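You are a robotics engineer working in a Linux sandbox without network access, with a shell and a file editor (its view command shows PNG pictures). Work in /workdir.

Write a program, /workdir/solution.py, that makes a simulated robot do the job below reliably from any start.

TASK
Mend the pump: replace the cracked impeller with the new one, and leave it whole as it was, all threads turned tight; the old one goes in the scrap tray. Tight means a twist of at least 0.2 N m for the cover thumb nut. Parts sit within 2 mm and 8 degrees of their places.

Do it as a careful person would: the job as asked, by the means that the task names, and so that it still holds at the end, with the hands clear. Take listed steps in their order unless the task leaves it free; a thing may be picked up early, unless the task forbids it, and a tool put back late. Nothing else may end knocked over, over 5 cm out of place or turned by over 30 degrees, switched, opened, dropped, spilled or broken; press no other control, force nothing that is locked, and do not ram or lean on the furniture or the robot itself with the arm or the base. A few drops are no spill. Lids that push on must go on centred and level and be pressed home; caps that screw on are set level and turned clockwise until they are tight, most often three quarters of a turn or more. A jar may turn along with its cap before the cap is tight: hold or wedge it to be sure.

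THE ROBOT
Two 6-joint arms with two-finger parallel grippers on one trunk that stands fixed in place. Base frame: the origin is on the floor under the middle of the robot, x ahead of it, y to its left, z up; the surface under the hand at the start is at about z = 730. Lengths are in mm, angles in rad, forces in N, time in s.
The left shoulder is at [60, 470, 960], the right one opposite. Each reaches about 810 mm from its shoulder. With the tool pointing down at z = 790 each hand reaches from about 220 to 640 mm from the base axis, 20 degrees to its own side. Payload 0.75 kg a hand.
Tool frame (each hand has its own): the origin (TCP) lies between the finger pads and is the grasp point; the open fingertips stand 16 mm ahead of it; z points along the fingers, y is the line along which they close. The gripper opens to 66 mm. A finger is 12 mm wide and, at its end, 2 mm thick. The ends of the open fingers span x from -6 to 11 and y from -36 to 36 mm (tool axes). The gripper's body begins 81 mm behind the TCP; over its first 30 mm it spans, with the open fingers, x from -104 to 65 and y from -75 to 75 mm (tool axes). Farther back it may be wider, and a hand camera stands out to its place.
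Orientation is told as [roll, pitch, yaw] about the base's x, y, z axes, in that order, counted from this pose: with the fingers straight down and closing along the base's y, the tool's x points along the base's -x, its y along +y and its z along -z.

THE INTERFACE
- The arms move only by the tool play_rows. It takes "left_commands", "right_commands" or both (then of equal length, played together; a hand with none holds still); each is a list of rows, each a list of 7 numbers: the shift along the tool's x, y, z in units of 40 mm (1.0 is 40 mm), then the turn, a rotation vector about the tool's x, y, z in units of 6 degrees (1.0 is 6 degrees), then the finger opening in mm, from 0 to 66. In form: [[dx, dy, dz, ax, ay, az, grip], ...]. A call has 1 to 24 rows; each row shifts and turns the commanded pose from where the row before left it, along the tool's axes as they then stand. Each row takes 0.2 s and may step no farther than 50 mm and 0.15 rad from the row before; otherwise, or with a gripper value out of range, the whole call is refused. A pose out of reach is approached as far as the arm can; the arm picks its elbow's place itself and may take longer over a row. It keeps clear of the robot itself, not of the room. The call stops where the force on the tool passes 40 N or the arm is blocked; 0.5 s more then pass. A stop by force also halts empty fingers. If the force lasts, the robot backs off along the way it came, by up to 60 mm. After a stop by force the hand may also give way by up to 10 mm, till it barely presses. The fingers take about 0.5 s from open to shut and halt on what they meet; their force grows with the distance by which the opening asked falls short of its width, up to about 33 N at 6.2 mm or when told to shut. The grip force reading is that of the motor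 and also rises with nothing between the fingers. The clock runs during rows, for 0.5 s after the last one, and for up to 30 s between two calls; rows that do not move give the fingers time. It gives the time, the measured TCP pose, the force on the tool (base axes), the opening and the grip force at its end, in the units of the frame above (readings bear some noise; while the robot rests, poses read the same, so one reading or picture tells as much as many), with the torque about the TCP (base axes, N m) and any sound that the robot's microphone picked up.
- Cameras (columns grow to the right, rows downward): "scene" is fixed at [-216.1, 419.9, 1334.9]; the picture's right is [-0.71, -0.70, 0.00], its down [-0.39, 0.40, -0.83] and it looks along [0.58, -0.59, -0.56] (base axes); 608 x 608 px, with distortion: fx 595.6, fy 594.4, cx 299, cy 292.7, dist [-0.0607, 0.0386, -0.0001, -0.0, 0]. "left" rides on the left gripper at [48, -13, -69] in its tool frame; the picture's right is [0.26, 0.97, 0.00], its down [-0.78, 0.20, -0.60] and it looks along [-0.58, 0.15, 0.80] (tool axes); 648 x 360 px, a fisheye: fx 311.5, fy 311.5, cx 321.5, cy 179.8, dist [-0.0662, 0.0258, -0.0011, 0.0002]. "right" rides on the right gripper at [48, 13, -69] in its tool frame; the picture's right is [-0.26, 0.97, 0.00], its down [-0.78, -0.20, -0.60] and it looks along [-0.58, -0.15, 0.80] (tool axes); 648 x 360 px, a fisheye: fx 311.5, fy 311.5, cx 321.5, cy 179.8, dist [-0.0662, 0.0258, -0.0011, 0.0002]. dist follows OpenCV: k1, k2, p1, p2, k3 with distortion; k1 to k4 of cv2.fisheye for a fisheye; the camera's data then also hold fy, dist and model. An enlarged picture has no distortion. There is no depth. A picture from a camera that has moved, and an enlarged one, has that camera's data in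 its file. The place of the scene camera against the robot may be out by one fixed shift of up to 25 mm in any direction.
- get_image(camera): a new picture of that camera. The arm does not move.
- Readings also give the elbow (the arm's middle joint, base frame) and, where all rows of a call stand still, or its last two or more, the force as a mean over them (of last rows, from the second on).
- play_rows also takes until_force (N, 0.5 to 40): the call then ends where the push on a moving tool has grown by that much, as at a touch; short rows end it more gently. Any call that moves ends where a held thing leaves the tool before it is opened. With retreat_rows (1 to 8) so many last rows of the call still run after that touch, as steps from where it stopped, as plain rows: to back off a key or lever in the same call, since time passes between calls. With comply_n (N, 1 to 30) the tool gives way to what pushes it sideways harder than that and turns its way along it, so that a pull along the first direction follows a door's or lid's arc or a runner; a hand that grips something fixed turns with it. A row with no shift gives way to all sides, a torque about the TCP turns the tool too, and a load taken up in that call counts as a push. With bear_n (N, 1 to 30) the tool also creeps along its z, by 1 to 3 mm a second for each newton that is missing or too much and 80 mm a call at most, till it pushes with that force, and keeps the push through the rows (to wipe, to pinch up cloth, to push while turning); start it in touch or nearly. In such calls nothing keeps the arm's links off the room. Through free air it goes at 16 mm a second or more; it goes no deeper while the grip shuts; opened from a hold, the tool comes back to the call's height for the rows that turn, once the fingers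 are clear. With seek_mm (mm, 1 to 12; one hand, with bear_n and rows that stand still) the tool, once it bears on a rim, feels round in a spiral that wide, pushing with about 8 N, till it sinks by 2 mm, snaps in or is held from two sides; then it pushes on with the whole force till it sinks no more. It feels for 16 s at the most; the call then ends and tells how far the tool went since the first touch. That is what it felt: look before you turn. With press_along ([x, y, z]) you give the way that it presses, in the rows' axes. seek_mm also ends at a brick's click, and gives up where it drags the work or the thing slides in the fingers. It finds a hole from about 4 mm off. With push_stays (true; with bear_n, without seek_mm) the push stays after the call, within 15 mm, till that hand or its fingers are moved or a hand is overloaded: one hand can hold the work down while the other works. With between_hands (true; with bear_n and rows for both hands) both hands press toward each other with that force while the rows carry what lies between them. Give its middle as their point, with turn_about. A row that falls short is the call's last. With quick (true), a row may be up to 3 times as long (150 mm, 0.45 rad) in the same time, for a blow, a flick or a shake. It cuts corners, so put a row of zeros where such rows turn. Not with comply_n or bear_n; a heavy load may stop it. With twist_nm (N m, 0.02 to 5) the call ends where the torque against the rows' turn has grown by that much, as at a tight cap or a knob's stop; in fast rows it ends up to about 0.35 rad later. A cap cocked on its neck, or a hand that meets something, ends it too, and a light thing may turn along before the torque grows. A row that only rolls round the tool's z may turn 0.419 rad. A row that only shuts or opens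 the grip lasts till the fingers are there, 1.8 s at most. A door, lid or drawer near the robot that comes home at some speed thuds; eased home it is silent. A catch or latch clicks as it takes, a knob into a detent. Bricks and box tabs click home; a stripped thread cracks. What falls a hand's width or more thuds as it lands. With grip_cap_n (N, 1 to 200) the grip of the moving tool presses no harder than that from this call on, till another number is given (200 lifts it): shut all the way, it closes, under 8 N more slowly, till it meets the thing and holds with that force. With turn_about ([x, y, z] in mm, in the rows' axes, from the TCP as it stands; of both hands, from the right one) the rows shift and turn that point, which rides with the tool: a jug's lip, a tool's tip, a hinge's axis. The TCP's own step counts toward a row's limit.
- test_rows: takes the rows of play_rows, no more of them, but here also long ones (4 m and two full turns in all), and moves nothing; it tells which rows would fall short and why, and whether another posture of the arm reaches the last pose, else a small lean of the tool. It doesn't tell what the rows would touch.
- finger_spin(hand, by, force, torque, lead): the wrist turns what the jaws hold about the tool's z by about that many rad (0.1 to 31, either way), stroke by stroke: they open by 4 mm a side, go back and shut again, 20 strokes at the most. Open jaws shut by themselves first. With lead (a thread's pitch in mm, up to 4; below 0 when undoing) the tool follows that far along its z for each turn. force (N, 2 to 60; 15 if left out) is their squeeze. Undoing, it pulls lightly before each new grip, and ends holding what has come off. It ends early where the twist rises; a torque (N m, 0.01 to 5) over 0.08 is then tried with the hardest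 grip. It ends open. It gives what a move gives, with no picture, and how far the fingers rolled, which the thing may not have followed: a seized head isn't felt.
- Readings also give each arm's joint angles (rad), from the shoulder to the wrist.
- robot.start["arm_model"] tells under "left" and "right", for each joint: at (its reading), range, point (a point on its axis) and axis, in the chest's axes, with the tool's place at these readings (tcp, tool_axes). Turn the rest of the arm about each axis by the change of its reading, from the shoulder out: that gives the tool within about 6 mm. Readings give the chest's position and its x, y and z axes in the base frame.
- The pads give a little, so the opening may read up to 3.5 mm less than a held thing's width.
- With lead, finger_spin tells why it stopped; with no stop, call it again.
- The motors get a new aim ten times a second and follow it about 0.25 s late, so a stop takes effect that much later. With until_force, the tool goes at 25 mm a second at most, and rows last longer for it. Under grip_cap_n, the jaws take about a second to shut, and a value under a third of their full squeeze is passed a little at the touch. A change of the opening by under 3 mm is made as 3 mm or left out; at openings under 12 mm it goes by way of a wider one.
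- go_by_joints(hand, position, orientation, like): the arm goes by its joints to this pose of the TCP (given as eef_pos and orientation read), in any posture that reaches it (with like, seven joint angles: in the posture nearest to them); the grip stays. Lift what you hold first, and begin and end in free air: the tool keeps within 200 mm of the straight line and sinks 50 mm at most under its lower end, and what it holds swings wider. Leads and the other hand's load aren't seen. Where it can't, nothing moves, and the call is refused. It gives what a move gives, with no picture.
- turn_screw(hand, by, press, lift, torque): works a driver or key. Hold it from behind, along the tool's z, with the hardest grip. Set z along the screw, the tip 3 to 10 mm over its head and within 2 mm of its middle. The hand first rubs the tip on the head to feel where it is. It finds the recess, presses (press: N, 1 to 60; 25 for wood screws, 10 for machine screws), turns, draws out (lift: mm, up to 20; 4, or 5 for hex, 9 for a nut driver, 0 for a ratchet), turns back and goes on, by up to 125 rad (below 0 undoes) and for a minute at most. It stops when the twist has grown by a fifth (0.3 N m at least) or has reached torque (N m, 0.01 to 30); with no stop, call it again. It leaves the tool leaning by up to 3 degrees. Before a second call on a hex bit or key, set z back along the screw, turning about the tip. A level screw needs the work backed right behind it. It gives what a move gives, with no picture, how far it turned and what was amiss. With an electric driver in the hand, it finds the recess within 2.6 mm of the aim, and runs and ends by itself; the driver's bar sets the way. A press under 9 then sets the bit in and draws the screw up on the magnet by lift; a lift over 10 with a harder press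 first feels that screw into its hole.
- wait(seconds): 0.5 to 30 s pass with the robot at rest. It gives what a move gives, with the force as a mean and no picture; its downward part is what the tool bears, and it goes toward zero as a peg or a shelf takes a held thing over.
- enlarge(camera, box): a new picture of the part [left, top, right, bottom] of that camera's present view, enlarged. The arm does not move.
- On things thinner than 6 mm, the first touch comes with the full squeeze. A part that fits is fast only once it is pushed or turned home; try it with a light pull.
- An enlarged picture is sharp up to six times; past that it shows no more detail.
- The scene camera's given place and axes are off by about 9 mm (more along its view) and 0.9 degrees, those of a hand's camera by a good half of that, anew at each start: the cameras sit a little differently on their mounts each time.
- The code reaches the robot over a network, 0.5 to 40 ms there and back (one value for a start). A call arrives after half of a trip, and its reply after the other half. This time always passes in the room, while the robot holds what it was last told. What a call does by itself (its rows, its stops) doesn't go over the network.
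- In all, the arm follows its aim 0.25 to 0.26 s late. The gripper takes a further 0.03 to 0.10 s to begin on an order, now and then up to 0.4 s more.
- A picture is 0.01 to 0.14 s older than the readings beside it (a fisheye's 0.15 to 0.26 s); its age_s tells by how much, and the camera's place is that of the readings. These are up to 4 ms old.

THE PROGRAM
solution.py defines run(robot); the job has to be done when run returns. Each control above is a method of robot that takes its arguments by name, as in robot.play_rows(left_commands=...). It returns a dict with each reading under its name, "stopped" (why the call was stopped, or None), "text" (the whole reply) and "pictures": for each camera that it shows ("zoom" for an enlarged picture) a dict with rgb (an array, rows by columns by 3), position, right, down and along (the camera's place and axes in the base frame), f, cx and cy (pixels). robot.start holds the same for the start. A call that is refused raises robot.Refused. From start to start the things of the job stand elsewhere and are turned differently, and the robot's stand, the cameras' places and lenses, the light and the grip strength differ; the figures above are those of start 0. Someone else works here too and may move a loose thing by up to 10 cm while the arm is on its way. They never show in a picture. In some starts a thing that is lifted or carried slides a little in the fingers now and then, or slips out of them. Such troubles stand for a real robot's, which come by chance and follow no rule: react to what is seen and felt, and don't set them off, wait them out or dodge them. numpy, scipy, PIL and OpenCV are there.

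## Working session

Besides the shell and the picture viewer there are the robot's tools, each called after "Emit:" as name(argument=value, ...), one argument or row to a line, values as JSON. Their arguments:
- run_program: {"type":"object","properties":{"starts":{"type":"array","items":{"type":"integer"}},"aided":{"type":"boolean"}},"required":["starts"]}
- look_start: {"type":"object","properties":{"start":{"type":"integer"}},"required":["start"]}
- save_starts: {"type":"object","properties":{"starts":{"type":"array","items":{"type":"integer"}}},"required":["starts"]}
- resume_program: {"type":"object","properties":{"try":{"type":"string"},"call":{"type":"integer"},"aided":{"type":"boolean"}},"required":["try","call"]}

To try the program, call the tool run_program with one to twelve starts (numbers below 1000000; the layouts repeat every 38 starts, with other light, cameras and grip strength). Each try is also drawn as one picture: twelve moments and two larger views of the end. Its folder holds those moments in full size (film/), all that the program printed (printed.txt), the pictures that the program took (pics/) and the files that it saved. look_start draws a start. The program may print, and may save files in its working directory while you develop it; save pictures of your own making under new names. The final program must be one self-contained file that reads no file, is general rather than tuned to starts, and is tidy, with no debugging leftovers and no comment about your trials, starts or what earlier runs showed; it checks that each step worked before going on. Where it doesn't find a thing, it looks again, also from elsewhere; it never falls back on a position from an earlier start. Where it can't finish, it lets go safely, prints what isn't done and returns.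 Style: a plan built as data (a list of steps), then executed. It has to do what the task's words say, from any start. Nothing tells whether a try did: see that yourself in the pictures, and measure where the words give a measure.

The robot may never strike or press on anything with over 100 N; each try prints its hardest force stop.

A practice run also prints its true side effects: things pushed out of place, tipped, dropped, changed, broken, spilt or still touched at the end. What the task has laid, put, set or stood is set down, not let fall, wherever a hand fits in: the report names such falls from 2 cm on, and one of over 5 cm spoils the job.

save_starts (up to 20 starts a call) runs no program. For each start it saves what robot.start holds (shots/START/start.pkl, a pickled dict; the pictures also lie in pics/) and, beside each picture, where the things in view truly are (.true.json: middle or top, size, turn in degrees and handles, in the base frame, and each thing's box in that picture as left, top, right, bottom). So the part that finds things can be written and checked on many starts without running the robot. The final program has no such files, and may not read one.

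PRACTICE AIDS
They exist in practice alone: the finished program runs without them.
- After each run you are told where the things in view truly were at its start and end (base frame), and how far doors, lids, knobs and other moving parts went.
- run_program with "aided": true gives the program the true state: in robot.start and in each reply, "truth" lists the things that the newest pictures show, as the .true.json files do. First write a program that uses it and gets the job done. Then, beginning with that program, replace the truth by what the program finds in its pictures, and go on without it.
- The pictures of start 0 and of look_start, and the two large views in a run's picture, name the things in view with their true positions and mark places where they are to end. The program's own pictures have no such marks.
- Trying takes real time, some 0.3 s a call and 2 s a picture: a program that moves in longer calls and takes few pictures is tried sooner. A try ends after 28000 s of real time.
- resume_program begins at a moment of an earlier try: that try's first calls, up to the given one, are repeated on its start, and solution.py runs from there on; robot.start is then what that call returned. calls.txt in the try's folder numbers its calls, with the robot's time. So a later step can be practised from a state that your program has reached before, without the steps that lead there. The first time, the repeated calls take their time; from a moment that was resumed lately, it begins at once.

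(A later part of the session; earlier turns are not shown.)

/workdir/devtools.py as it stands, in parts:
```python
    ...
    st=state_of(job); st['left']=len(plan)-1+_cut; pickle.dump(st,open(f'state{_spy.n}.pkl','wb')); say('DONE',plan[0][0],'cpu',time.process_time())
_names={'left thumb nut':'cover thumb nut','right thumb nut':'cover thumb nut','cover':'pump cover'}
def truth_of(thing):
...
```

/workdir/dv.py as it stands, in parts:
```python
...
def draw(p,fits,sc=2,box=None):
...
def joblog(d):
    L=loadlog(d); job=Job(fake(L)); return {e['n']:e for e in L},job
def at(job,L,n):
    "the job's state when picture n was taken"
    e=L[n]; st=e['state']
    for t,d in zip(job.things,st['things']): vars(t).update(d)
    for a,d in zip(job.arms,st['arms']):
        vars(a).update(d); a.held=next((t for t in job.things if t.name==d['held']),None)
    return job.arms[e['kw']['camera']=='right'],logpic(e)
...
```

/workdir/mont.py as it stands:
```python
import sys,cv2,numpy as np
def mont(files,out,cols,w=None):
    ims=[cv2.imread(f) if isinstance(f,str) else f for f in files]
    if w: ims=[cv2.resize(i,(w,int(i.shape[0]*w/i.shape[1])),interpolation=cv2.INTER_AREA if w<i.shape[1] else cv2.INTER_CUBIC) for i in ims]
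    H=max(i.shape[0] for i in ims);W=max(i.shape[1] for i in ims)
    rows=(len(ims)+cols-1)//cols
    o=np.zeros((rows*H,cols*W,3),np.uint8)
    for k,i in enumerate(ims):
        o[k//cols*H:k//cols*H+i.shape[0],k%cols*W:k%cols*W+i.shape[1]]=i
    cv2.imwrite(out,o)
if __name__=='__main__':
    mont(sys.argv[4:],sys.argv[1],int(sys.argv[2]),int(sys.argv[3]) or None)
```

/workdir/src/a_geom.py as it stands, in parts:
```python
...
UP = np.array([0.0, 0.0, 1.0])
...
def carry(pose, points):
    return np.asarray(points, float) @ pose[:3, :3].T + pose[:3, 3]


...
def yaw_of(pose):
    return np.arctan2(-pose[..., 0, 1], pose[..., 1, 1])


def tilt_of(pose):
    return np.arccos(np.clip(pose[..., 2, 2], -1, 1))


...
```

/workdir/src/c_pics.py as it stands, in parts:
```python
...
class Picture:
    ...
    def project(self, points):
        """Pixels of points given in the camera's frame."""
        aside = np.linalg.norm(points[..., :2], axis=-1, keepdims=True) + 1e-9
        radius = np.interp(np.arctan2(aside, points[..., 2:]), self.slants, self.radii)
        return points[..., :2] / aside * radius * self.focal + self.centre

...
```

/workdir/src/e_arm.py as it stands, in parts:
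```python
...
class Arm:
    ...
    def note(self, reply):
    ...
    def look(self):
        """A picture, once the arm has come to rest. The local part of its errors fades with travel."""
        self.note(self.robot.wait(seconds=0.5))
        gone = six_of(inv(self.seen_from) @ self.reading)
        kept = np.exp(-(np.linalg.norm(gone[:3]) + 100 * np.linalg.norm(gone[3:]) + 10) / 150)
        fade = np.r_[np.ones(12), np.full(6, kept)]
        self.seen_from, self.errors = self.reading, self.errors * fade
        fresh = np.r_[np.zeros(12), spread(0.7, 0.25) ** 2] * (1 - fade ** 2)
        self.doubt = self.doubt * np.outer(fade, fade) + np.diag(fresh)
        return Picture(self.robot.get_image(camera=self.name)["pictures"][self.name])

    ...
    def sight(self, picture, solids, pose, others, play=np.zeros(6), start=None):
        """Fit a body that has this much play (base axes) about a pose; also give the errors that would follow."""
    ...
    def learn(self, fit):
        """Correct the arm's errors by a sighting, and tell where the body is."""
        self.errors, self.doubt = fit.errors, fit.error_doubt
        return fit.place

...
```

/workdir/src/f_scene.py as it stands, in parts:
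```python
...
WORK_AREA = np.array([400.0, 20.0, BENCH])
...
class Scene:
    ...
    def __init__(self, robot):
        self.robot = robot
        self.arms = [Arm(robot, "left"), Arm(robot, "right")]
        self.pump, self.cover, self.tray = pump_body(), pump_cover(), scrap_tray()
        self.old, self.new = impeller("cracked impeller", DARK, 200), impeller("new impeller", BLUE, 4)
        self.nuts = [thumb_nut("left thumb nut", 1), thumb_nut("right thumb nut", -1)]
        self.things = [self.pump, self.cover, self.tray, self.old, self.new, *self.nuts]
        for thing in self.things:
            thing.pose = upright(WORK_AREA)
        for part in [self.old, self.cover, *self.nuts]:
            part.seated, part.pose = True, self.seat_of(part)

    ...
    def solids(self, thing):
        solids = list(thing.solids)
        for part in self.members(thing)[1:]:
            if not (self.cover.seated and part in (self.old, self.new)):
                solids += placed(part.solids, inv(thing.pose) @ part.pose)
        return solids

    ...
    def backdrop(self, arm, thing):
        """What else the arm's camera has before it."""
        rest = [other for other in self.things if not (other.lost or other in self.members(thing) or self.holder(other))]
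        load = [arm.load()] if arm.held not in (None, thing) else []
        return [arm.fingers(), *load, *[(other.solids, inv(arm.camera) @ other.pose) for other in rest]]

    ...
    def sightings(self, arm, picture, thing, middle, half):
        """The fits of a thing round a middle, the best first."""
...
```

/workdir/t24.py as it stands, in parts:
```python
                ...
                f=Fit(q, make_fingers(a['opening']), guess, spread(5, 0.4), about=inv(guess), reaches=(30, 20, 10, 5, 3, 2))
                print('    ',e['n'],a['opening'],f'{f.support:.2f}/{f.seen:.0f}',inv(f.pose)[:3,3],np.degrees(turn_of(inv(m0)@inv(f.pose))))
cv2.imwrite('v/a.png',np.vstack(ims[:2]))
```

```bash
cd /workdir && cut -c1-185 runs/030_start52/dev.txt | grep -v " no 0\.[0-3]" | head -120
```

```text
[70 0s] choose left thumb nut 0.68 ('left', '(399.6,140.4,850.2 y-179.8 t7.3)', 'leans', array([0.02, 0.12]))
[77 156s] DROPPED left thumb nut (399.6,140.4,850.2 y-179.8 t7.3)
[80 159s] l pump OK 0.82/436 arm [ 0.3  0.5 -0.5 -0.3  0.2 -0. ]  
[80 159s] l spot left thumb nut [397. 139. 820.] no 0.43/140 arm [-0. -0. -0. -0.  0.  0.] (395.6,154.7,817.6 y-178.1 t3.7) T(406,143,751 y-91 t90)
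[80 159s] l spot left thumb nut [326. 126. 730.] no 0.40/44 arm [-0.  0.  0.  0.  0. -0.] (328.7,135.9,730.0 y-179.6 t0.0) T(406,143,751 y-91 t90)
[80 159s] l spot left thumb nut [322.  58. 730.] no 0.45/25 arm [ 0.  0. -0.  0. -0.  0.] (341.9,58.2,730.0 y-179.8 t0.0) T(406,143,751 y-91 t90)
[80 159s] l spot left thumb nut [440. -34. 730.] no 0.94/5 arm [-0. -0.  0. -0.  0. -0.] (431.6,-40.2,730.0 y-179.8 t0.0) T(406,143,751 y-91 t90)
[80 159s] l spot left thumb nut [ 566. -195.  743.] no 0.44/45 arm [-0.1 -0.   0.  -0.   0.   0. ] (591.2,-202.2,742.9 y80.4 t90.0) T(406,143,751 y-91 t90)
[80 159s] l spot left thumb nut [410.  43. 828.] no 0.65/9 arm [-0.  0.  0.  0.  0. -0.] (399.1,36.7,828.1 y-179.4 t90.9) T(406,143,751 y-91 t90)
[80 159s] l spot left thumb nut [300.  92. 744.] no 0.75/18 arm [ 0.  0. -0.  0. -0. -0.] (303.1,109.4,744.0 y-179.9 t180.0) T(406,143,751 y-91 t90)
[80 159s] l spot left thumb nut [322.  58. 744.] no 0.71/16 arm [ 0.  0. -0.  0.  0.  0.] (341.7,59.0,743.9 y-179.8 t179.3) T(406,143,751 y-91 t90)
[83 173s] l pump OK 0.94/309 arm [-0.2 -0.3  0.  -0.1  0.  -0. ]  
[83 173s] l spot left thumb nut [324. 130. 730.] no 0.41/38 arm [ 0. -0. -0. -0. -0.  0.] (329.0,120.7,730.0 y179.9 t0.0) T(406,143,751 y-91 t90)
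[83 173s] l spot left thumb nut [ 638. -104.  730.] no 0.52/47 arm [ 0.  0. -0.  0. -0. -0.] (620.6,-98.8,730.0 y-179.5 t0.0) T(406,143,751 y-91 t90)
[83 173s] l spot left thumb nut [658. -95. 743.] no 0.58/57 arm [-0. -0.  0. -0.  0.  0.] (666.9,-92.4,742.9 y148.9 t90.0) T(406,143,751 y-91 t90)
[83 173s] l spot left thumb nut [619. -89. 743.] no 0.56/45 arm [-0. -0.  0. -0.  0. -0.] (624.0,-98.5,742.9 y163.3 t90.0) T(406,143,751 y-91 t90)
[83 173s] l spot left thumb nut [446.  20. 744.] no 0.85/10 arm [ 0.  0. -0.  0. -0. -0.] (437.6,23.4,744.0 y-179.8 t180.0) T(406,143,751 y-91 t90)
[83 173s] l spot left thumb nut [ 638. -104.  744.] no 0.52/50 arm [ 0.  0. -0.  0. -0. -0.] (623.4,-100.4,744.0 y-179.8 t180.0) T(406,143,751 y-91 t90)
[87 188s] r spot left thumb nut [619. -56. 744.] no 1.00/2 arm [ 0.1 -0.   0.1  0.   0.  -0. ] (633.3,-62.3,744.0 y180.0 t180.0) T(406,143,751 y-91 t90)
[90 192s] r spot left thumb nut [588. -80. 730.] no 0.45/34 arm [ 0. -0. -0. -0.  0. -0.] (589.2,-81.0,730.0 y-179.8 t0.0) T(406,143,751 y-91 t90)
[90 192s] r spot left thumb nut [604. -56. 730.] no 1.00/2 arm [ 0.1  0.1  0.1 -0.   0.  -0. ] (614.6,-65.4,730.0 y-179.8 t0.0) T(406,143,751 y-91 t90)
[90 192s] r spot left thumb nut [ 579. -118.  743.] OK 0.64/112 arm [ 0.1 -0.1 -0.   0.   0.   0. ] (582.4,-115.0,742.9 y-96.0 t90.0) T(406,143,751 y-91 t90)
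[90 192s] r spot left thumb nut [ 580. -139.  743.] no 0.40/85 arm [ 0.  0.  0. -0.  0. -0.] (583.6,-143.7,742.9 y-77.5 t90.0) T(406,143,751 y-91 t90)
[90 192s] r spot left thumb nut [ 580. -132.  744.] no 0.49/135 arm [ 0. -0. -0.  0. -0.  0.] (580.5,-131.6,744.0 y179.3 t180.0) T(406,143,751 y-91 t90)
[90 192s] r spot left thumb nut [ 576. -104.  744.] no 0.40/50 arm [ 0.2 -0.2  0.1  0.   0.  -0. ] (587.6,-99.9,744.0 y-179.9 t180.0) T(406,143,751 y-91 t90)
[90 192s] r spot left thumb nut [588. -80. 744.] no 0.49/49 arm [ 0.   0.   0.1  0.   0.  -0. ] (589.3,-80.5,744.0 y-179.8 t180.0) T(406,143,751 y-91 t90)
[90 192s] r spot left thumb nut [604. -56. 744.] no 1.00/2 arm [ 0.1  0.   0.1  0.   0.  -0. ] (617.2,-63.7,744.7 y-179.9 t179.3) T(406,143,751 y-91 t90)
[90 192s] choose left thumb nut 65.1 ('right', '(482.1,-21.4,732.2 y90.0 t14.9)', 'leans', array([0.66, 0.65]))
[95 205s] r pump OK 0.67/103 arm [-1.4 -0.4  0.1 -0.2 -0.2  0.1]  
[95 205s] r spot left thumb nut [624. -77. 730.] no 0.43/149 arm [-0.   0.1 -0.3 -0.   0.  -0. ] (624.8,-75.2,730.0 y-96.0 t0.0) T(400,41,822 y0 t0)
[95 205s] r spot left thumb nut [ 574. -191.  743.] no 0.58/144 arm [ 0.1  0.1  0.   0.   0.  -0. ] (570.6,-195.4,742.2 y-1.5 t95.0) T(400,41,822 y0 t0)
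[95 205s] TROUBLE take off the left thumb nut is not where it was
[102 223s] r pump OK 0.80/155 arm [-1.3 -0.6 -0.6  0.3 -0.3  0.3]  
[102 223s] r spot left thumb nut [ 646. -186.  730.] no 0.49/76 arm [-0. -0.  0. -0. -0. -0.] (643.6,-186.4,730.0 y-95.9 t0.0) T(400,41,822 y0 t0)
[102 223s] r spot left thumb nut [556. -66. 730.] no 1.00/4 arm [ 0.1 -0.   0.  -0.   0.   0. ] (566.0,-44.5,731.4 y-96.0 t1.0) T(400,41,822 y0 t0)
[102 223s] r spot left thumb nut [ 590. -134.  730.] no 0.43/86 arm [-0.  0.  0.  0. -0. -0.] (590.0,-134.3,730.0 y-95.9 t0.0) T(400,41,822 y0 t0)
[102 223s] r spot left thumb nut [409.  19. 815.] no 0.87/20 arm [-0. -0.  0. -0.  0. -0.] (397.6,30.3,815.0 y-95.9 t0.0) T(400,41,822 y0 t0)
[102 223s] r spot left thumb nut [641. -63. 743.] no 0.43/67 arm [ 0.1 -0.   0.1 -0.   0.   0. ] (653.4,-47.6,742.9 y170.7 t90.0) T(400,41,822 y0 t0)
[102 223s] r spot left thumb nut [657. -72. 743.] no 0.41/71 arm [ 0. -0. -0. -0.  0.  0.] (655.1,-61.2,742.9 y-139.4 t90.0) T(400,41,822 y0 t0)
[102 223s] r spot left thumb nut [517. 191. 743.] no 0.62/6 arm [-0.1  0.   0.  -0.   0.  -0. ] (542.5,186.9,742.9 y174.2 t90.0) T(400,41,822 y0 t0)
[102 223s] r spot left thumb nut [437.  72. 828.] no 0.43/85 arm [ 0.  0.  0.  0. -0. -0.] (446.8,77.5,828.5 y-71.4 t90.0) T(400,41,822 y0 t0)
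[102 223s] r spot left thumb nut [402.  18. 828.] no 1.00/6 arm [-0. -0.  0. -0. -0. -0.] (392.5,28.0,827.9 y11.3 t90.0) T(400,41,822 y0 t0)
[102 223s] r spot left thumb nut [ 646. -186.  744.] no 0.41/92 arm [-0. -0. -0. -0. -0. -0.] (643.6,-186.5,744.0 y-96.1 t180.0) T(400,41,822 y0 t0)
[102 223s] r spot left thumb nut [556. -66. 744.] no 1.00/4 arm [ 0.1 -0.   0.  -0.   0.   0. ] (567.6,-42.9,745.5 y-96.0 t178.6) T(400,41,822 y0 t0)
[102 223s] r spot left thumb nut [ 590. -134.  744.] no 0.45/105 arm [-0.  0.  0. -0.  0.  0.] (590.0,-134.3,744.0 y-96.3 t180.0) T(400,41,822 y0 t0)
[102 223s] r spot left thumb nut [409.  19. 829.] no 0.94/16 arm [-0. -0.  0. -0. -0. -0.] (395.9,35.7,829.0 y-96.1 t180.0) T(400,41,822 y0 t0)
[105 234s] r spot left thumb nut [ 642. -168.  730.] no 0.41/101 arm [-0.  0. -0.  0. -0. -0.] (639.2,-170.0,730.0 y-96.2 t0.0) T(400,41,822 y0 t0)
[105 234s] r spot left thumb nut [ 594. -188.  730.] no 0.45/117 arm [-0.  -0.  -0.1  0.  -0.  -0. ] (592.1,-189.1,730.0 y-96.1 t0.0) T(400,41,822 y0 t0)
[108 243s] r spot left thumb nut [ 646. -100.  730.] no 0.40/77 arm [ 0.  -0.1  0.1  0.   0.   0. ] (661.6,-96.2,730.0 y-96.1 t0.0) T(400,41,822 y0 t0)
[108 243s] r spot left thumb nut [ 569. -181.  743.] no 0.57/75 arm [-0. -0. -0.  0. -0.  0.] (572.0,-176.0,742.9 y-8.4 t90.0) T(400,41,822 y0 t0)
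[108 243s] r spot left thumb nut [651. -97. 743.] no 0.41/76 arm [-0.  0. -0. -0. -0.  0.] (646.7,-96.8,742.9 y173.8 t90.0) T(400,41,822 y0 t0)
[111 251s] r spot left thumb nut [ 569. -127.  743.] no 0.56/97 arm [ 0.  -0.1 -0.   0.   0.   0. ] (574.9,-121.3,742.9 y-4.6 t90.0) T(400,41,822 y0 t0)
[111 251s] r spot left thumb nut [ 567. -151.  743.] no 0.55/100 arm [ 0.  0.  0. -0.  0. -0.] (572.8,-156.4,742.9 y-4.3 t90.0) T(400,41,822 y0 t0)
[111 251s] r spot left thumb nut [ 563. -195.  743.] no 0.49/100 arm [ 0.   0.   0.1 -0.   0.  -0. ] (570.3,-197.7,742.9 y-12.2 t90.0) T(400,41,822 y0 t0)
[114 261s] r pump OK 0.88/273 arm [ 0.4 -0.3 -0.5  0.2  0.   0. ]  
[114 261s] r spot left thumb nut [397. 139. 815.] no 0.48/32 arm [ 0.  0.  0.  0. -0.  0.] (390.9,132.1,813.6 y-96.0 t0.3) T(400,41,822 y0 t0)
[114 261s] r spot left thumb nut [397. 139. 820.] no 0.42/36 arm [ 0.  0.  0.  0. -0.  0.] (393.7,125.6,817.2 y-95.9 t0.8) T(400,41,822 y0 t0)
[114 261s] r spot left thumb nut [397. 139. 826.] no 0.54/45 arm [ 0.  0.  0.  0. -0. -0.] (400.2,118.8,826.0 y-96.0 t0.0) T(400,41,822 y0 t0)
[114 261s] r spot left thumb nut [204. 328. 730.] no 0.65/23 arm [-0. -0. -0.  0.  0. -0.] (210.8,332.1,730.0 y-96.1 t0.0) T(400,41,822 y0 t0)
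[114 261s] r spot left thumb nut [280. 178. 730.] no 0.91/7 arm [ 0.  0.  0. -0. -0.  0.] (283.6,170.1,730.0 y-96.0 t0.0) T(400,41,822 y0 t0)
[114 261s] r spot left thumb nut [606. 120. 730.] no 0.41/52 arm [-0. -0.  0.  0. -0. -0.] (607.0,119.0,730.0 y-96.2 t0.0) T(400,41,822 y0 t0)
[114 261s] r spot left thumb nut [151. 389. 743.] no 0.44/31 arm [ 0.  0.  0. -0. -0.  0.] (146.4,384.2,742.9 y-99.8 t90.0) T(400,41,822 y0 t0)
[114 261s] r spot left thumb nut [167. 371. 743.] no 0.58/31 arm [-0.   0.1 -0.   0.   0.   0. ] (156.7,366.5,742.9 y-100.5 t90.0) T(400,41,822 y0 t0)
[114 261s] r spot left thumb nut [179. 351. 743.] no 0.61/32 arm [-0.   0.1 -0.1  0.   0.   0. ] (168.1,350.5,742.9 y-101.0 t90.0) T(400,41,822 y0 t0)
[114 261s] r spot left thumb nut [184. 361. 743.] no 0.51/34 arm [ 0.   0.1  0.  -0.  -0.   0. ] (167.4,348.2,742.9 y68.2 t90.0) T(400,41,822 y0 t0)
[114 261s] r spot left thumb nut [347. 129. 828.] no 0.55/59 arm [-0.  0.  0. -0.  0.  0.] (340.1,127.8,829.0 y-54.4 t89.0) T(400,41,822 y0 t0)
[114 261s] r spot left thumb nut [349. 154. 828.] OK 0.65/56 arm [-0.  0.  0. -0.  0.  0.] (333.9,148.5,829.0 y-70.3 t89.0) T(400,41,822 y0 t0)
[114 261s] r spot left thumb nut [204. 328. 744.] no 0.57/29 arm [ 0.  -0.1  0.  -0.  -0.  -0. ] (217.3,332.0,744.0 y-96.1 t180.0) T(400,41,822 y0 t0)
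[114 261s] r spot left thumb nut [606. 120. 744.] no 0.40/53 arm [-0. -0.  0.  0. -0. -0.] (607.9,118.5,744.0 y-96.1 t180.0) T(400,41,822 y0 t0)
[114 261s] r spot left thumb nut [427. 111. 829.] no 0.42/52 arm [-0. -0. -0.  0.  0. -0.] (437.3,110.8,828.2 y-95.9 t179.3) T(400,41,822 y0 t0)
[118 279s] l pump OK 0.76/514 arm [ 0.5 -0.2  0.1 -0.   0.2 -0.1]  
[118 279s] l spot left thumb nut [360. 152. 743.] no 0.46/81 arm [ 0.  0. -0.  0. -0.  0.] (354.3,151.9,742.9 y-118.7 t90.0) T(400,41,822 y0 t0)
[118 279s] l spot left thumb nut [362.  85. 828.] no 0.49/112 arm [-0. -0.  0. -0. -0.  0.] (359.0,80.6,828.8 y-155.2 t85.4) T(400,41,822 y0 t0)
[121 290s] l pump OK 0.79/534 arm [-0.1 -0.1 -0.1 -0.   0.  -0. ]  
[121 290s] l spot left thumb nut [306.  88. 730.] no 0.46/83 arm [-0. -0. -0.  0. -0. -0.] (312.5,115.8,729.1 y-96.1 t2.5) T(400,41,822 y0 t0)
[121 290s] l spot left thumb nut [378. 158. 730.] no 0.60/26 arm [-0.  0.  0. -0. -0.  0.] (369.1,168.7,729.9 y-95.6 t1.9) T(400,41,822 y0 t0)
[121 290s] l spot left thumb nut [355. 153. 743.] no 0.41/81 arm [-0.  0. -0.  0.  0.  0.] (349.6,149.4,742.9 y-84.6 t90.0) T(400,41,822 y0 t0)
[121 290s] l spot left thumb nut [329.  82. 743.] OK 0.63/70 arm [-0.  0. -0.  0. -0. -0.] (327.2,90.1,742.7 y0.1 t88.7) T(400,41,822 y0 t0)
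[121 290s] l spot left thumb nut [281. 147. 743.] no 0.87/18 arm [-0. -0. -0.  0.  0. -0.] (286.3,153.8,742.9 y-26.2 t90.0) T(400,41,822 y0 t0)
[121 290s] l spot left thumb nut [362.  79. 828.] no 0.53/118 arm [-0. -0.  0. -0.  0.  0.] (361.2,75.4,828.8 y-150.8 t83.0) T(400,41,822 y0 t0)
[121 290s] l spot left thumb nut [378. 158. 744.] no 0.51/35 arm [-0.  0.  0. -0. -0.  0.] (369.7,168.7,744.0 y-96.2 t180.0) T(400,41,822 y0 t0)
[121 290s] choose left thumb nut 186.82 ('left', '(297.5,-11.5,742.9 y-60.0 t90.0)', 'leans', array([0.02, 0.  ]))
[125 305s] l pump OK 0.84/293 arm [ 0.7 -0.1 -0.2 -0.1  0.2  0. ]  
[125 305s] l spot left thumb nut [341. 139. 743.] no 0.42/116 arm [-0. -0. -0. -0.  0. -0.] (347.7,145.6,742.9 y-36.7 t90.0) T(406,143,751 y-91 t90)
[125 305s] l spot left thumb nut [418. 135. 743.] no 0.74/29 arm [-0.  0. -0.  0.  0. -0.] (420.5,138.4,743.7 y131.7 t90.3) T(406,143,751 y-91 t90)
[125 305s] TROUBLE take off the left thumb nut is not where it was
[132 321s] l pump OK 0.83/450 arm [ 0.5  0.4 -0.2  0.   0.1 -0.2]  
[132 321s] l spot left thumb nut [397. 139. 815.] no 1.00/8 arm [ 0. -0. -0. -0. -0. -0.] (403.8,130.7,815.0 y0.2 t0.0) T(406,143,751 y-91 t90)
[132 321s] l spot left thumb nut [397. 139. 820.] no 1.00/4 arm [ 0.  0.  0.  0. -0. -0.] (401.3,131.2,820.5 y0.3 t0.0) T(406,143,751 y-91 t90)
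[132 321s] l spot left thumb nut [397. 139. 826.] no 1.00/6 arm [ 0.  0. -0.  0. -0.  0.] (398.1,131.6,826.0 y0.0 t0.0) T(406,143,751 y-91 t90)
[132 321s] l spot left thumb nut [ 592. -134.  730.] no 0.56/44 arm [-0.1  0.  -0.   0.   0.  -0. ] (602.9,-153.1,730.0 y0.2 t0.0) T(406,143,751 y-91 t90)
[132 321s] l spot left thumb nut [428. 112. 828.] no 0.41/22 arm [-0. -0.  0. -0. -0.  0.] (437.4,116.1,827.9 y-97.9 t90.0) T(406,143,751 y-91 t90)
[132 321s] l spot left thumb nut [442. -36. 744.] no 0.68/7 arm [ 0.  0. -0.  0. -0.  0.] (451.4,-23.1,744.0 y-0.4 t180.0) T(406,143,751 y-91 t90)
[132 321s] l spot left thumb nut [ 592. -134.  744.] no 0.40/48 arm [-0.1  0.  -0.   0.   0.  -0. ] (602.6,-152.8,744.0 y0.2 t180.0) T(406,143,751 y-91 t90)
[132 321s] l spot left thumb nut [437.  95. 829.] no 0.42/75 arm [-0.  0. -0.  0.  0.  0.] (424.8,100.5,828.0 y0.4 t177.1) T(406,143,751 y-91 t90)
[136 334s] r pump OK 0.66/73 arm [ 0.5 -0.2  0.3  0.1  0.1 -0.2]  
[136 334s] r spot left thumb nut [ 649. -181.  730.] no 0.51/94 arm [ 0. -0. -0.  0.  0.  0.] (651.6,-181.0,730.0 y-0.6 t0.0) T(406,143,751 y-91 t90)
[136 334s] r spot left thumb nut [ 568. -131.  743.] no 0.46/101 arm [-0.  0.  0. -0.  0.  0.] (573.5,-136.8,742.9 y1.6 t90.0) T(406,143,751 y-91 t90)
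[136 334s] r spot left thumb nut [ 564. -169.  743.] no 0.53/104 arm [ 0.  0.  0. -0.  0.  0.] (571.7,-169.6,742.9 y0.5 t90.0) T(406,143,751 y-91 t90)
[136 334s] r spot left thumb nut [ 564. -201.  743.] no 0.47/103 arm [ 0.  0.  0. -0.  0.  0.] (570.1,-200.7,742.9 y-3.7 t90.0) T(406,143,751 y-91 t90)
[141 346s] l pump OK 0.87/345 arm [ 0.2  0.5 -0.3 -0.1  0.1  0. ]  
[141 346s] l spot left thumb nut [574.  61. 743.] no 1.00/3 arm [-0. -0.  0. -0.  0. -0.] (574.5,45.5,742.9 y92.5 t90.0) T(406,143,751 y-91 t90)
[141 346s] l spot left thumb nut [411.  67. 828.] no 0.72/29 arm [ 0.  0.  0.  0. -0.  0.] (421.4,58.0,829.0 y-86.1 t87.6) T(406,143,751 y-91 t90)
[144 358s] l pump OK 0.86/252 arm [-0.2  0.1  0.4 -0.1  0.   0.1]  
[144 358s] l spot left thumb nut [314.  64. 730.] no 0.41/25 arm [ 0. -0. -0. -0. -0.  0.] (333.2,69.2,730.0 y-0.6 t0.0) T(406,143,751 y-91 t90)
[144 358s] l spot left thumb nut [362.  20. 730.] OK 0.60/56 arm [ 0. -0. -0. -0. -0.  0.] (361.5,22.7,730.0 y0.5 t0.0) T(406,143,751 y-91 t90)
[144 358s] l spot left thumb nut [604. -90. 730.] OK 0.66/55 arm [-0.  0. -0.  0.  0. -0.] (604.9,-92.7,730.0 y0.2 t0.0) T(406,143,751 y-91 t90)
[144 358s] l spot left thumb nut [397.  29. 815.] no 0.69/37 arm [ 0. -0. -0. -0. -0. -0.] (397.1,31.0,814.8 y-0.6 t0.3) T(406,143,751 y-91 t90)
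[144 358s] l spot left thumb nut [ 571. -135.  743.] no 0.54/53 arm [ 0.  0.  0.  0. -0.  0.] (591.3,-134.4,742.9 y-101.8 t90.0) T(406,143,751 y-91 t90)
[144 358s] l spot left thumb nut [ 584. -205.  743.] no 0.49/49 arm [-0.  0.  0.  0.  0.  0.] (600.0,-205.8,742.9 y85.3 t90.0) T(406,143,751 y-91 t90)
[144 358s] l spot left thumb nut [314.  64. 744.] no 0.47/21 arm [ 0. -0. -0.  0. -0.  0.] (331.9,65.6,744.0 y0.3 t180.0) T(406,143,751 y-91 t90)
[144 358s] l spot left thumb nut [362.  20. 744.] no 0.53/69 arm [ 0. -0. -0. -0. -0.  0.] (361.5,22.6,744.0 y0.9 t180.0) T(406,143,751 y-91 t90)
[144 358s] l spot left thumb nut [604. -90. 744.] no 0.50/57 arm [-0.  0.  0.  0.  0. -0.] (605.0,-92.6,744.0 y0.2 t180.0) T(406,143,751 y-91 t90)
[148 374s] r pump no 0.53/16 arm [ 0.  -0.1  0.1  0.1  0.1 -0. ]  
[148 374s] r spot left thumb nut [ 589. -133.  730.] no 0.47/111 arm [-0.  0.  0.  0. -0. -0.] (588.8,-141.9,730.0 y-0.5 t0.0) T(406,143,751 y-91 t90)
[148 374s] r spot left thumb nut [636. -74. 743.] no 0.46/75 arm [ 0.1  0.   0.1 -0.   0.   0. ] (645.5,-61.1,742.9 y-21.0 t90.0) T(406,143,751 y-91 t90)
[148 374s] r spot left thumb nut [ 589. -133.  744.] no 0.41/134 arm [-0.  0.  0.  0. -0. -0.] (588.8,-141.9,744.0 y0.4 t180.0) T(406,143,751 y-91 t90)
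[153 387s] l pump OK 0.94/392 arm [-0.4  0.3 -0.1  0.  -0.2 -0.1]  
[153 387s] l spot left thumb nut [415.   7. 743.] no 1.00/6 arm [ 0. -0. -0. -0. -0.  0.] (416.7,10.4,742.9 y-163.1 t90.0) T(406,143,751 y-91 t90)
[153 387s] l spot left thumb nut [332.  51. 743.] OK 0.59/116 arm [ 0. -0. -0. -0. -0.  0.] (328.3,42.3,743.4 y-0.0 t94.8) T(406,143,751 y-91 t90)
```

View /workdir/runs/030_start52/film.png

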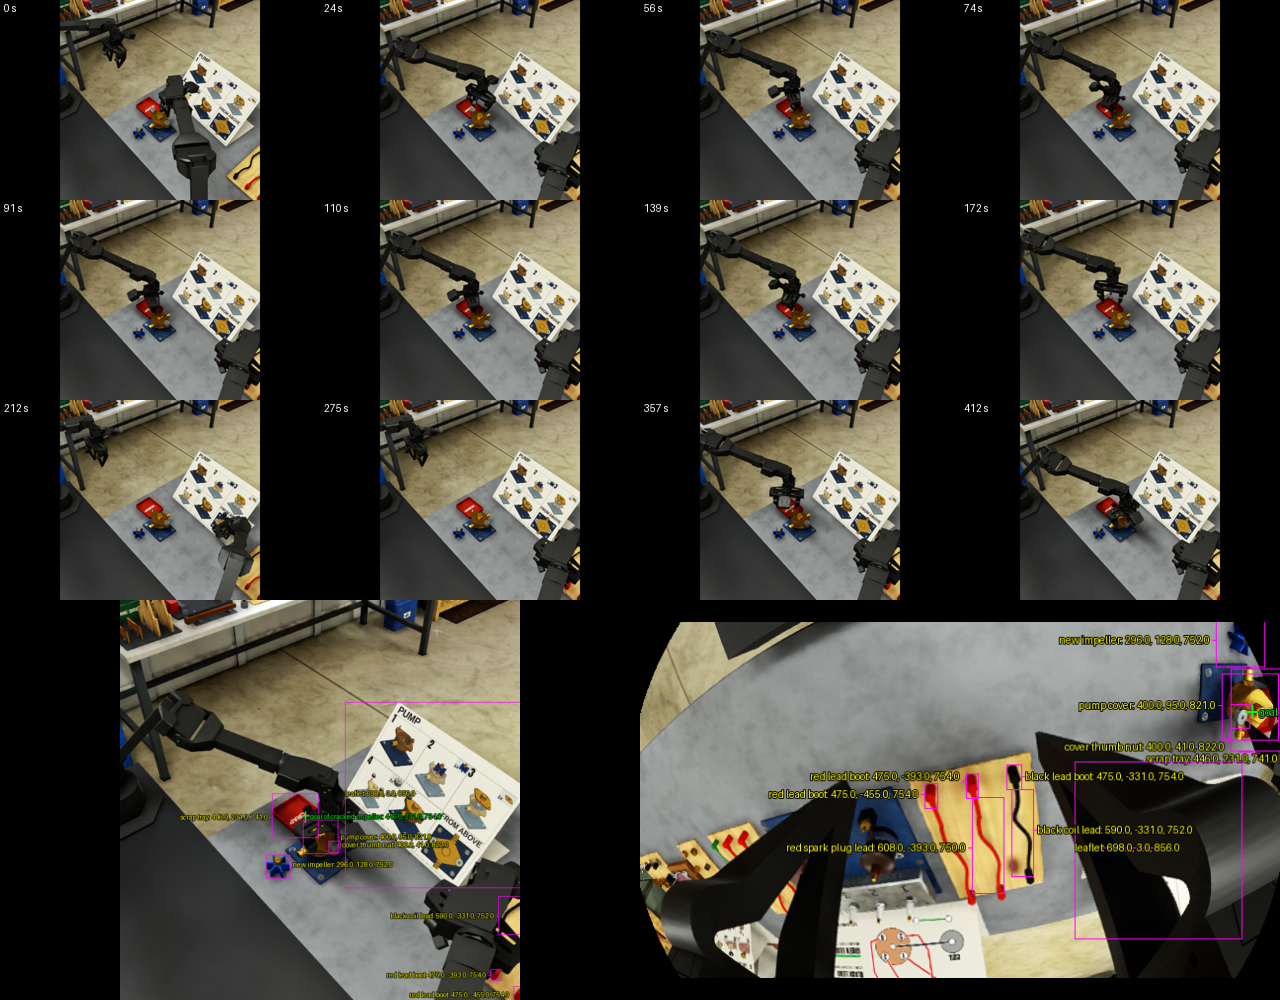

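```bash
cd /workdir && cat > t32.py <<'EOF'
# offline search: t32.py RUN thing from to
from dv import *
import dv
run,name,a,b=sys.argv[1],sys.argv[2],int(sys.argv[3]),int(sys.argv[4])
L,job=joblog('runs/'+run); ims=[]
names={'nut0':'cover thumb nut','nut1':'cover thumb nut','cover':'pump cover','old':'cracked impeller','new':'new impeller'}
for n in range(a,b+1):
    if n in L and L[n]['name']=='get_image':
        arm,p=at(job,L,n); arm.note(L[n-1]['r'])
        th=job.nuts[int(name[-1])] if 'nut' in name else getattr(job,name); th.lost=th.handled=True; th.seated=False
        f=arm.sight(p,job.solids(job.pump),job.pump.pose,job.backdrop(arm,job.pump))
        if f.sure: arm.learn(f)
        t=time.time(); fits=job.sightings(arm,p,th,WORK_AREA,(250,400))
        T=[(x['centre'],x['yaw'],x['tilt']) for x in L[n]['r'].get('truth',[]) if x['name']==names[name]]
        print(n,f'{time.time()-t:.1f}s',T)
        for f in fits[:3]:
            print('     ',f'{f.support:.2f}/{f.seen:.0f}',carry(f.place,UP*7).round(),np.degrees([yaw_of(f.place),tilt_of(f.place)]).round(),getattr(f,'fill',''))
            q=p.project(carry(f.pose,UP*7)); im=draw(p,[f],3); c=cv2.getRectSubPix(im,(300,300),tuple(map(float,q*3)))
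            cv2.putText(c,f'{n} {f.support:.2f}/{f.seen:.0f} t{np.degrees(tilt_of(f.place)):.0f}',(4,18),0,.6,(0,255,255),2); ims.append(c)
if ims: mont(ims[:24],'v/a.png',6)
EOF
python t32.py 027_start58 nut1 261 294; python - <<'EOF'
from dv import *
L,job=joblog('runs/030_start52'); print([t for t in L[83]['r']['truth'] if 'nut' in t['name']])
EOF
```

```text
261 7.8s [([363.0, 126.0, 737.0], 130.0, 0), ([517.0, 178.0, 743.0], 170.0, 90)]
      0.45/53 [464.  47. 737.] [-60. 180.] 
      0.51/40 [ 642. -170.  743.] [86. 90.] 
      0.48/42 [ 668. -169.  743.] [115.  90.] 
264 7.5s [([363.0, 126.0, 737.0], 130.0, 0), ([517.0, 178.0, 743.0], 170.0, 90)]
267 7.2s [([363.0, 126.0, 737.0], 130.0, 0), ([517.0, 178.0, 743.0], 170.0, 90)]
      0.67/81 [554.  66. 829.] [37. 83.] 
270 7.9s [([363.0, 126.0, 737.0], 130.0, 0), ([517.0, 178.0, 743.0], 170.0, 90)]
      0.47/59 [522. 115. 829.] [12. 90.] 
      0.48/44 [537. 105. 821.] [-60.   1.] 
      0.47/43 [537. 105. 821.] [-60. 179.] 
273 6.7s [([363.0, 126.0, 737.0], 130.0, 0), ([517.0, 178.0, 743.0], 170.0, 90)]
277 7.5s [([363.0, 126.0, 737.0], 130.0, 0), ([517.0, 178.0, 743.0], 170.0, 90)]
      0.52/42 [522.  87. 828.] [166.  90.] 
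      0.46/48 [497. 137. 828.] [-142.   90.] 
280 7.5s [([363.0, 126.0, 737.0], 130.0, 0), ([517.0, 178.0, 743.0], 170.0, 90)]
      0.78/58 [456. 144. 828.] [176. 103.] 
      0.49/71 [449. 113. 822.] [-60. 180.] 
      0.50/63 [449. 113. 823.] [-60.   1.] 
284 7.1s [([363.0, 126.0, 737.0], 130.0, 0), ([517.0, 178.0, 743.0], 170.0, 90)]
      0.52/58 [560.  54. 828.] [135.  90.] 
287 7.4s [([363.0, 126.0, 737.0], 130.0, 0), ([517.0, 178.0, 743.0], 170.0, 90)]
      0.46/55 [448.  44. 737.] [-60. 180.] 
      0.46/47 [ 636. -171.  743.] [73. 90.] 
      0.45/48 [448.  44. 737.] [-60.   0.] 
291 6.4s [([363.0, 126.0, 737.0], 130.0, 0), ([517.0, 178.0, 743.0], 170.0, 90)]
      0.53/63 [532.  76. 828.] [143.  90.] 
      0.55/44 [631. -39. 737.] [-60.   0.] 
294 8.2s [([363.0, 126.0, 737.0], 130.0, 0), ([517.0, 178.0, 743.0], 170.0, 90)]
      0.46/98 [ 622. -100.  737.] [-60. 180.] 
      0.48/82 [ 623. -100.  737.] [-60.   0.] 
      0.57/47 [502. 154. 821.] [-60.   1.] 
[{'name': 'cover thumb nut', 'centre': [406.0, 143.0, 751.0], 'size': [26.0, 26.0, 14.0], 'yaw': 179.0, 'tilt': 90, 'foot_top_z': [736.0, 766.0]}, {'name': 'cover thumb nut', 'centre': [400.0, 41.0, 822.0], 'size': [26.0, 26.0, 14.0], 'yaw': -90.0, 'tilt': 0, 'foot_top_z': [815.0, 829.0]}]
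```

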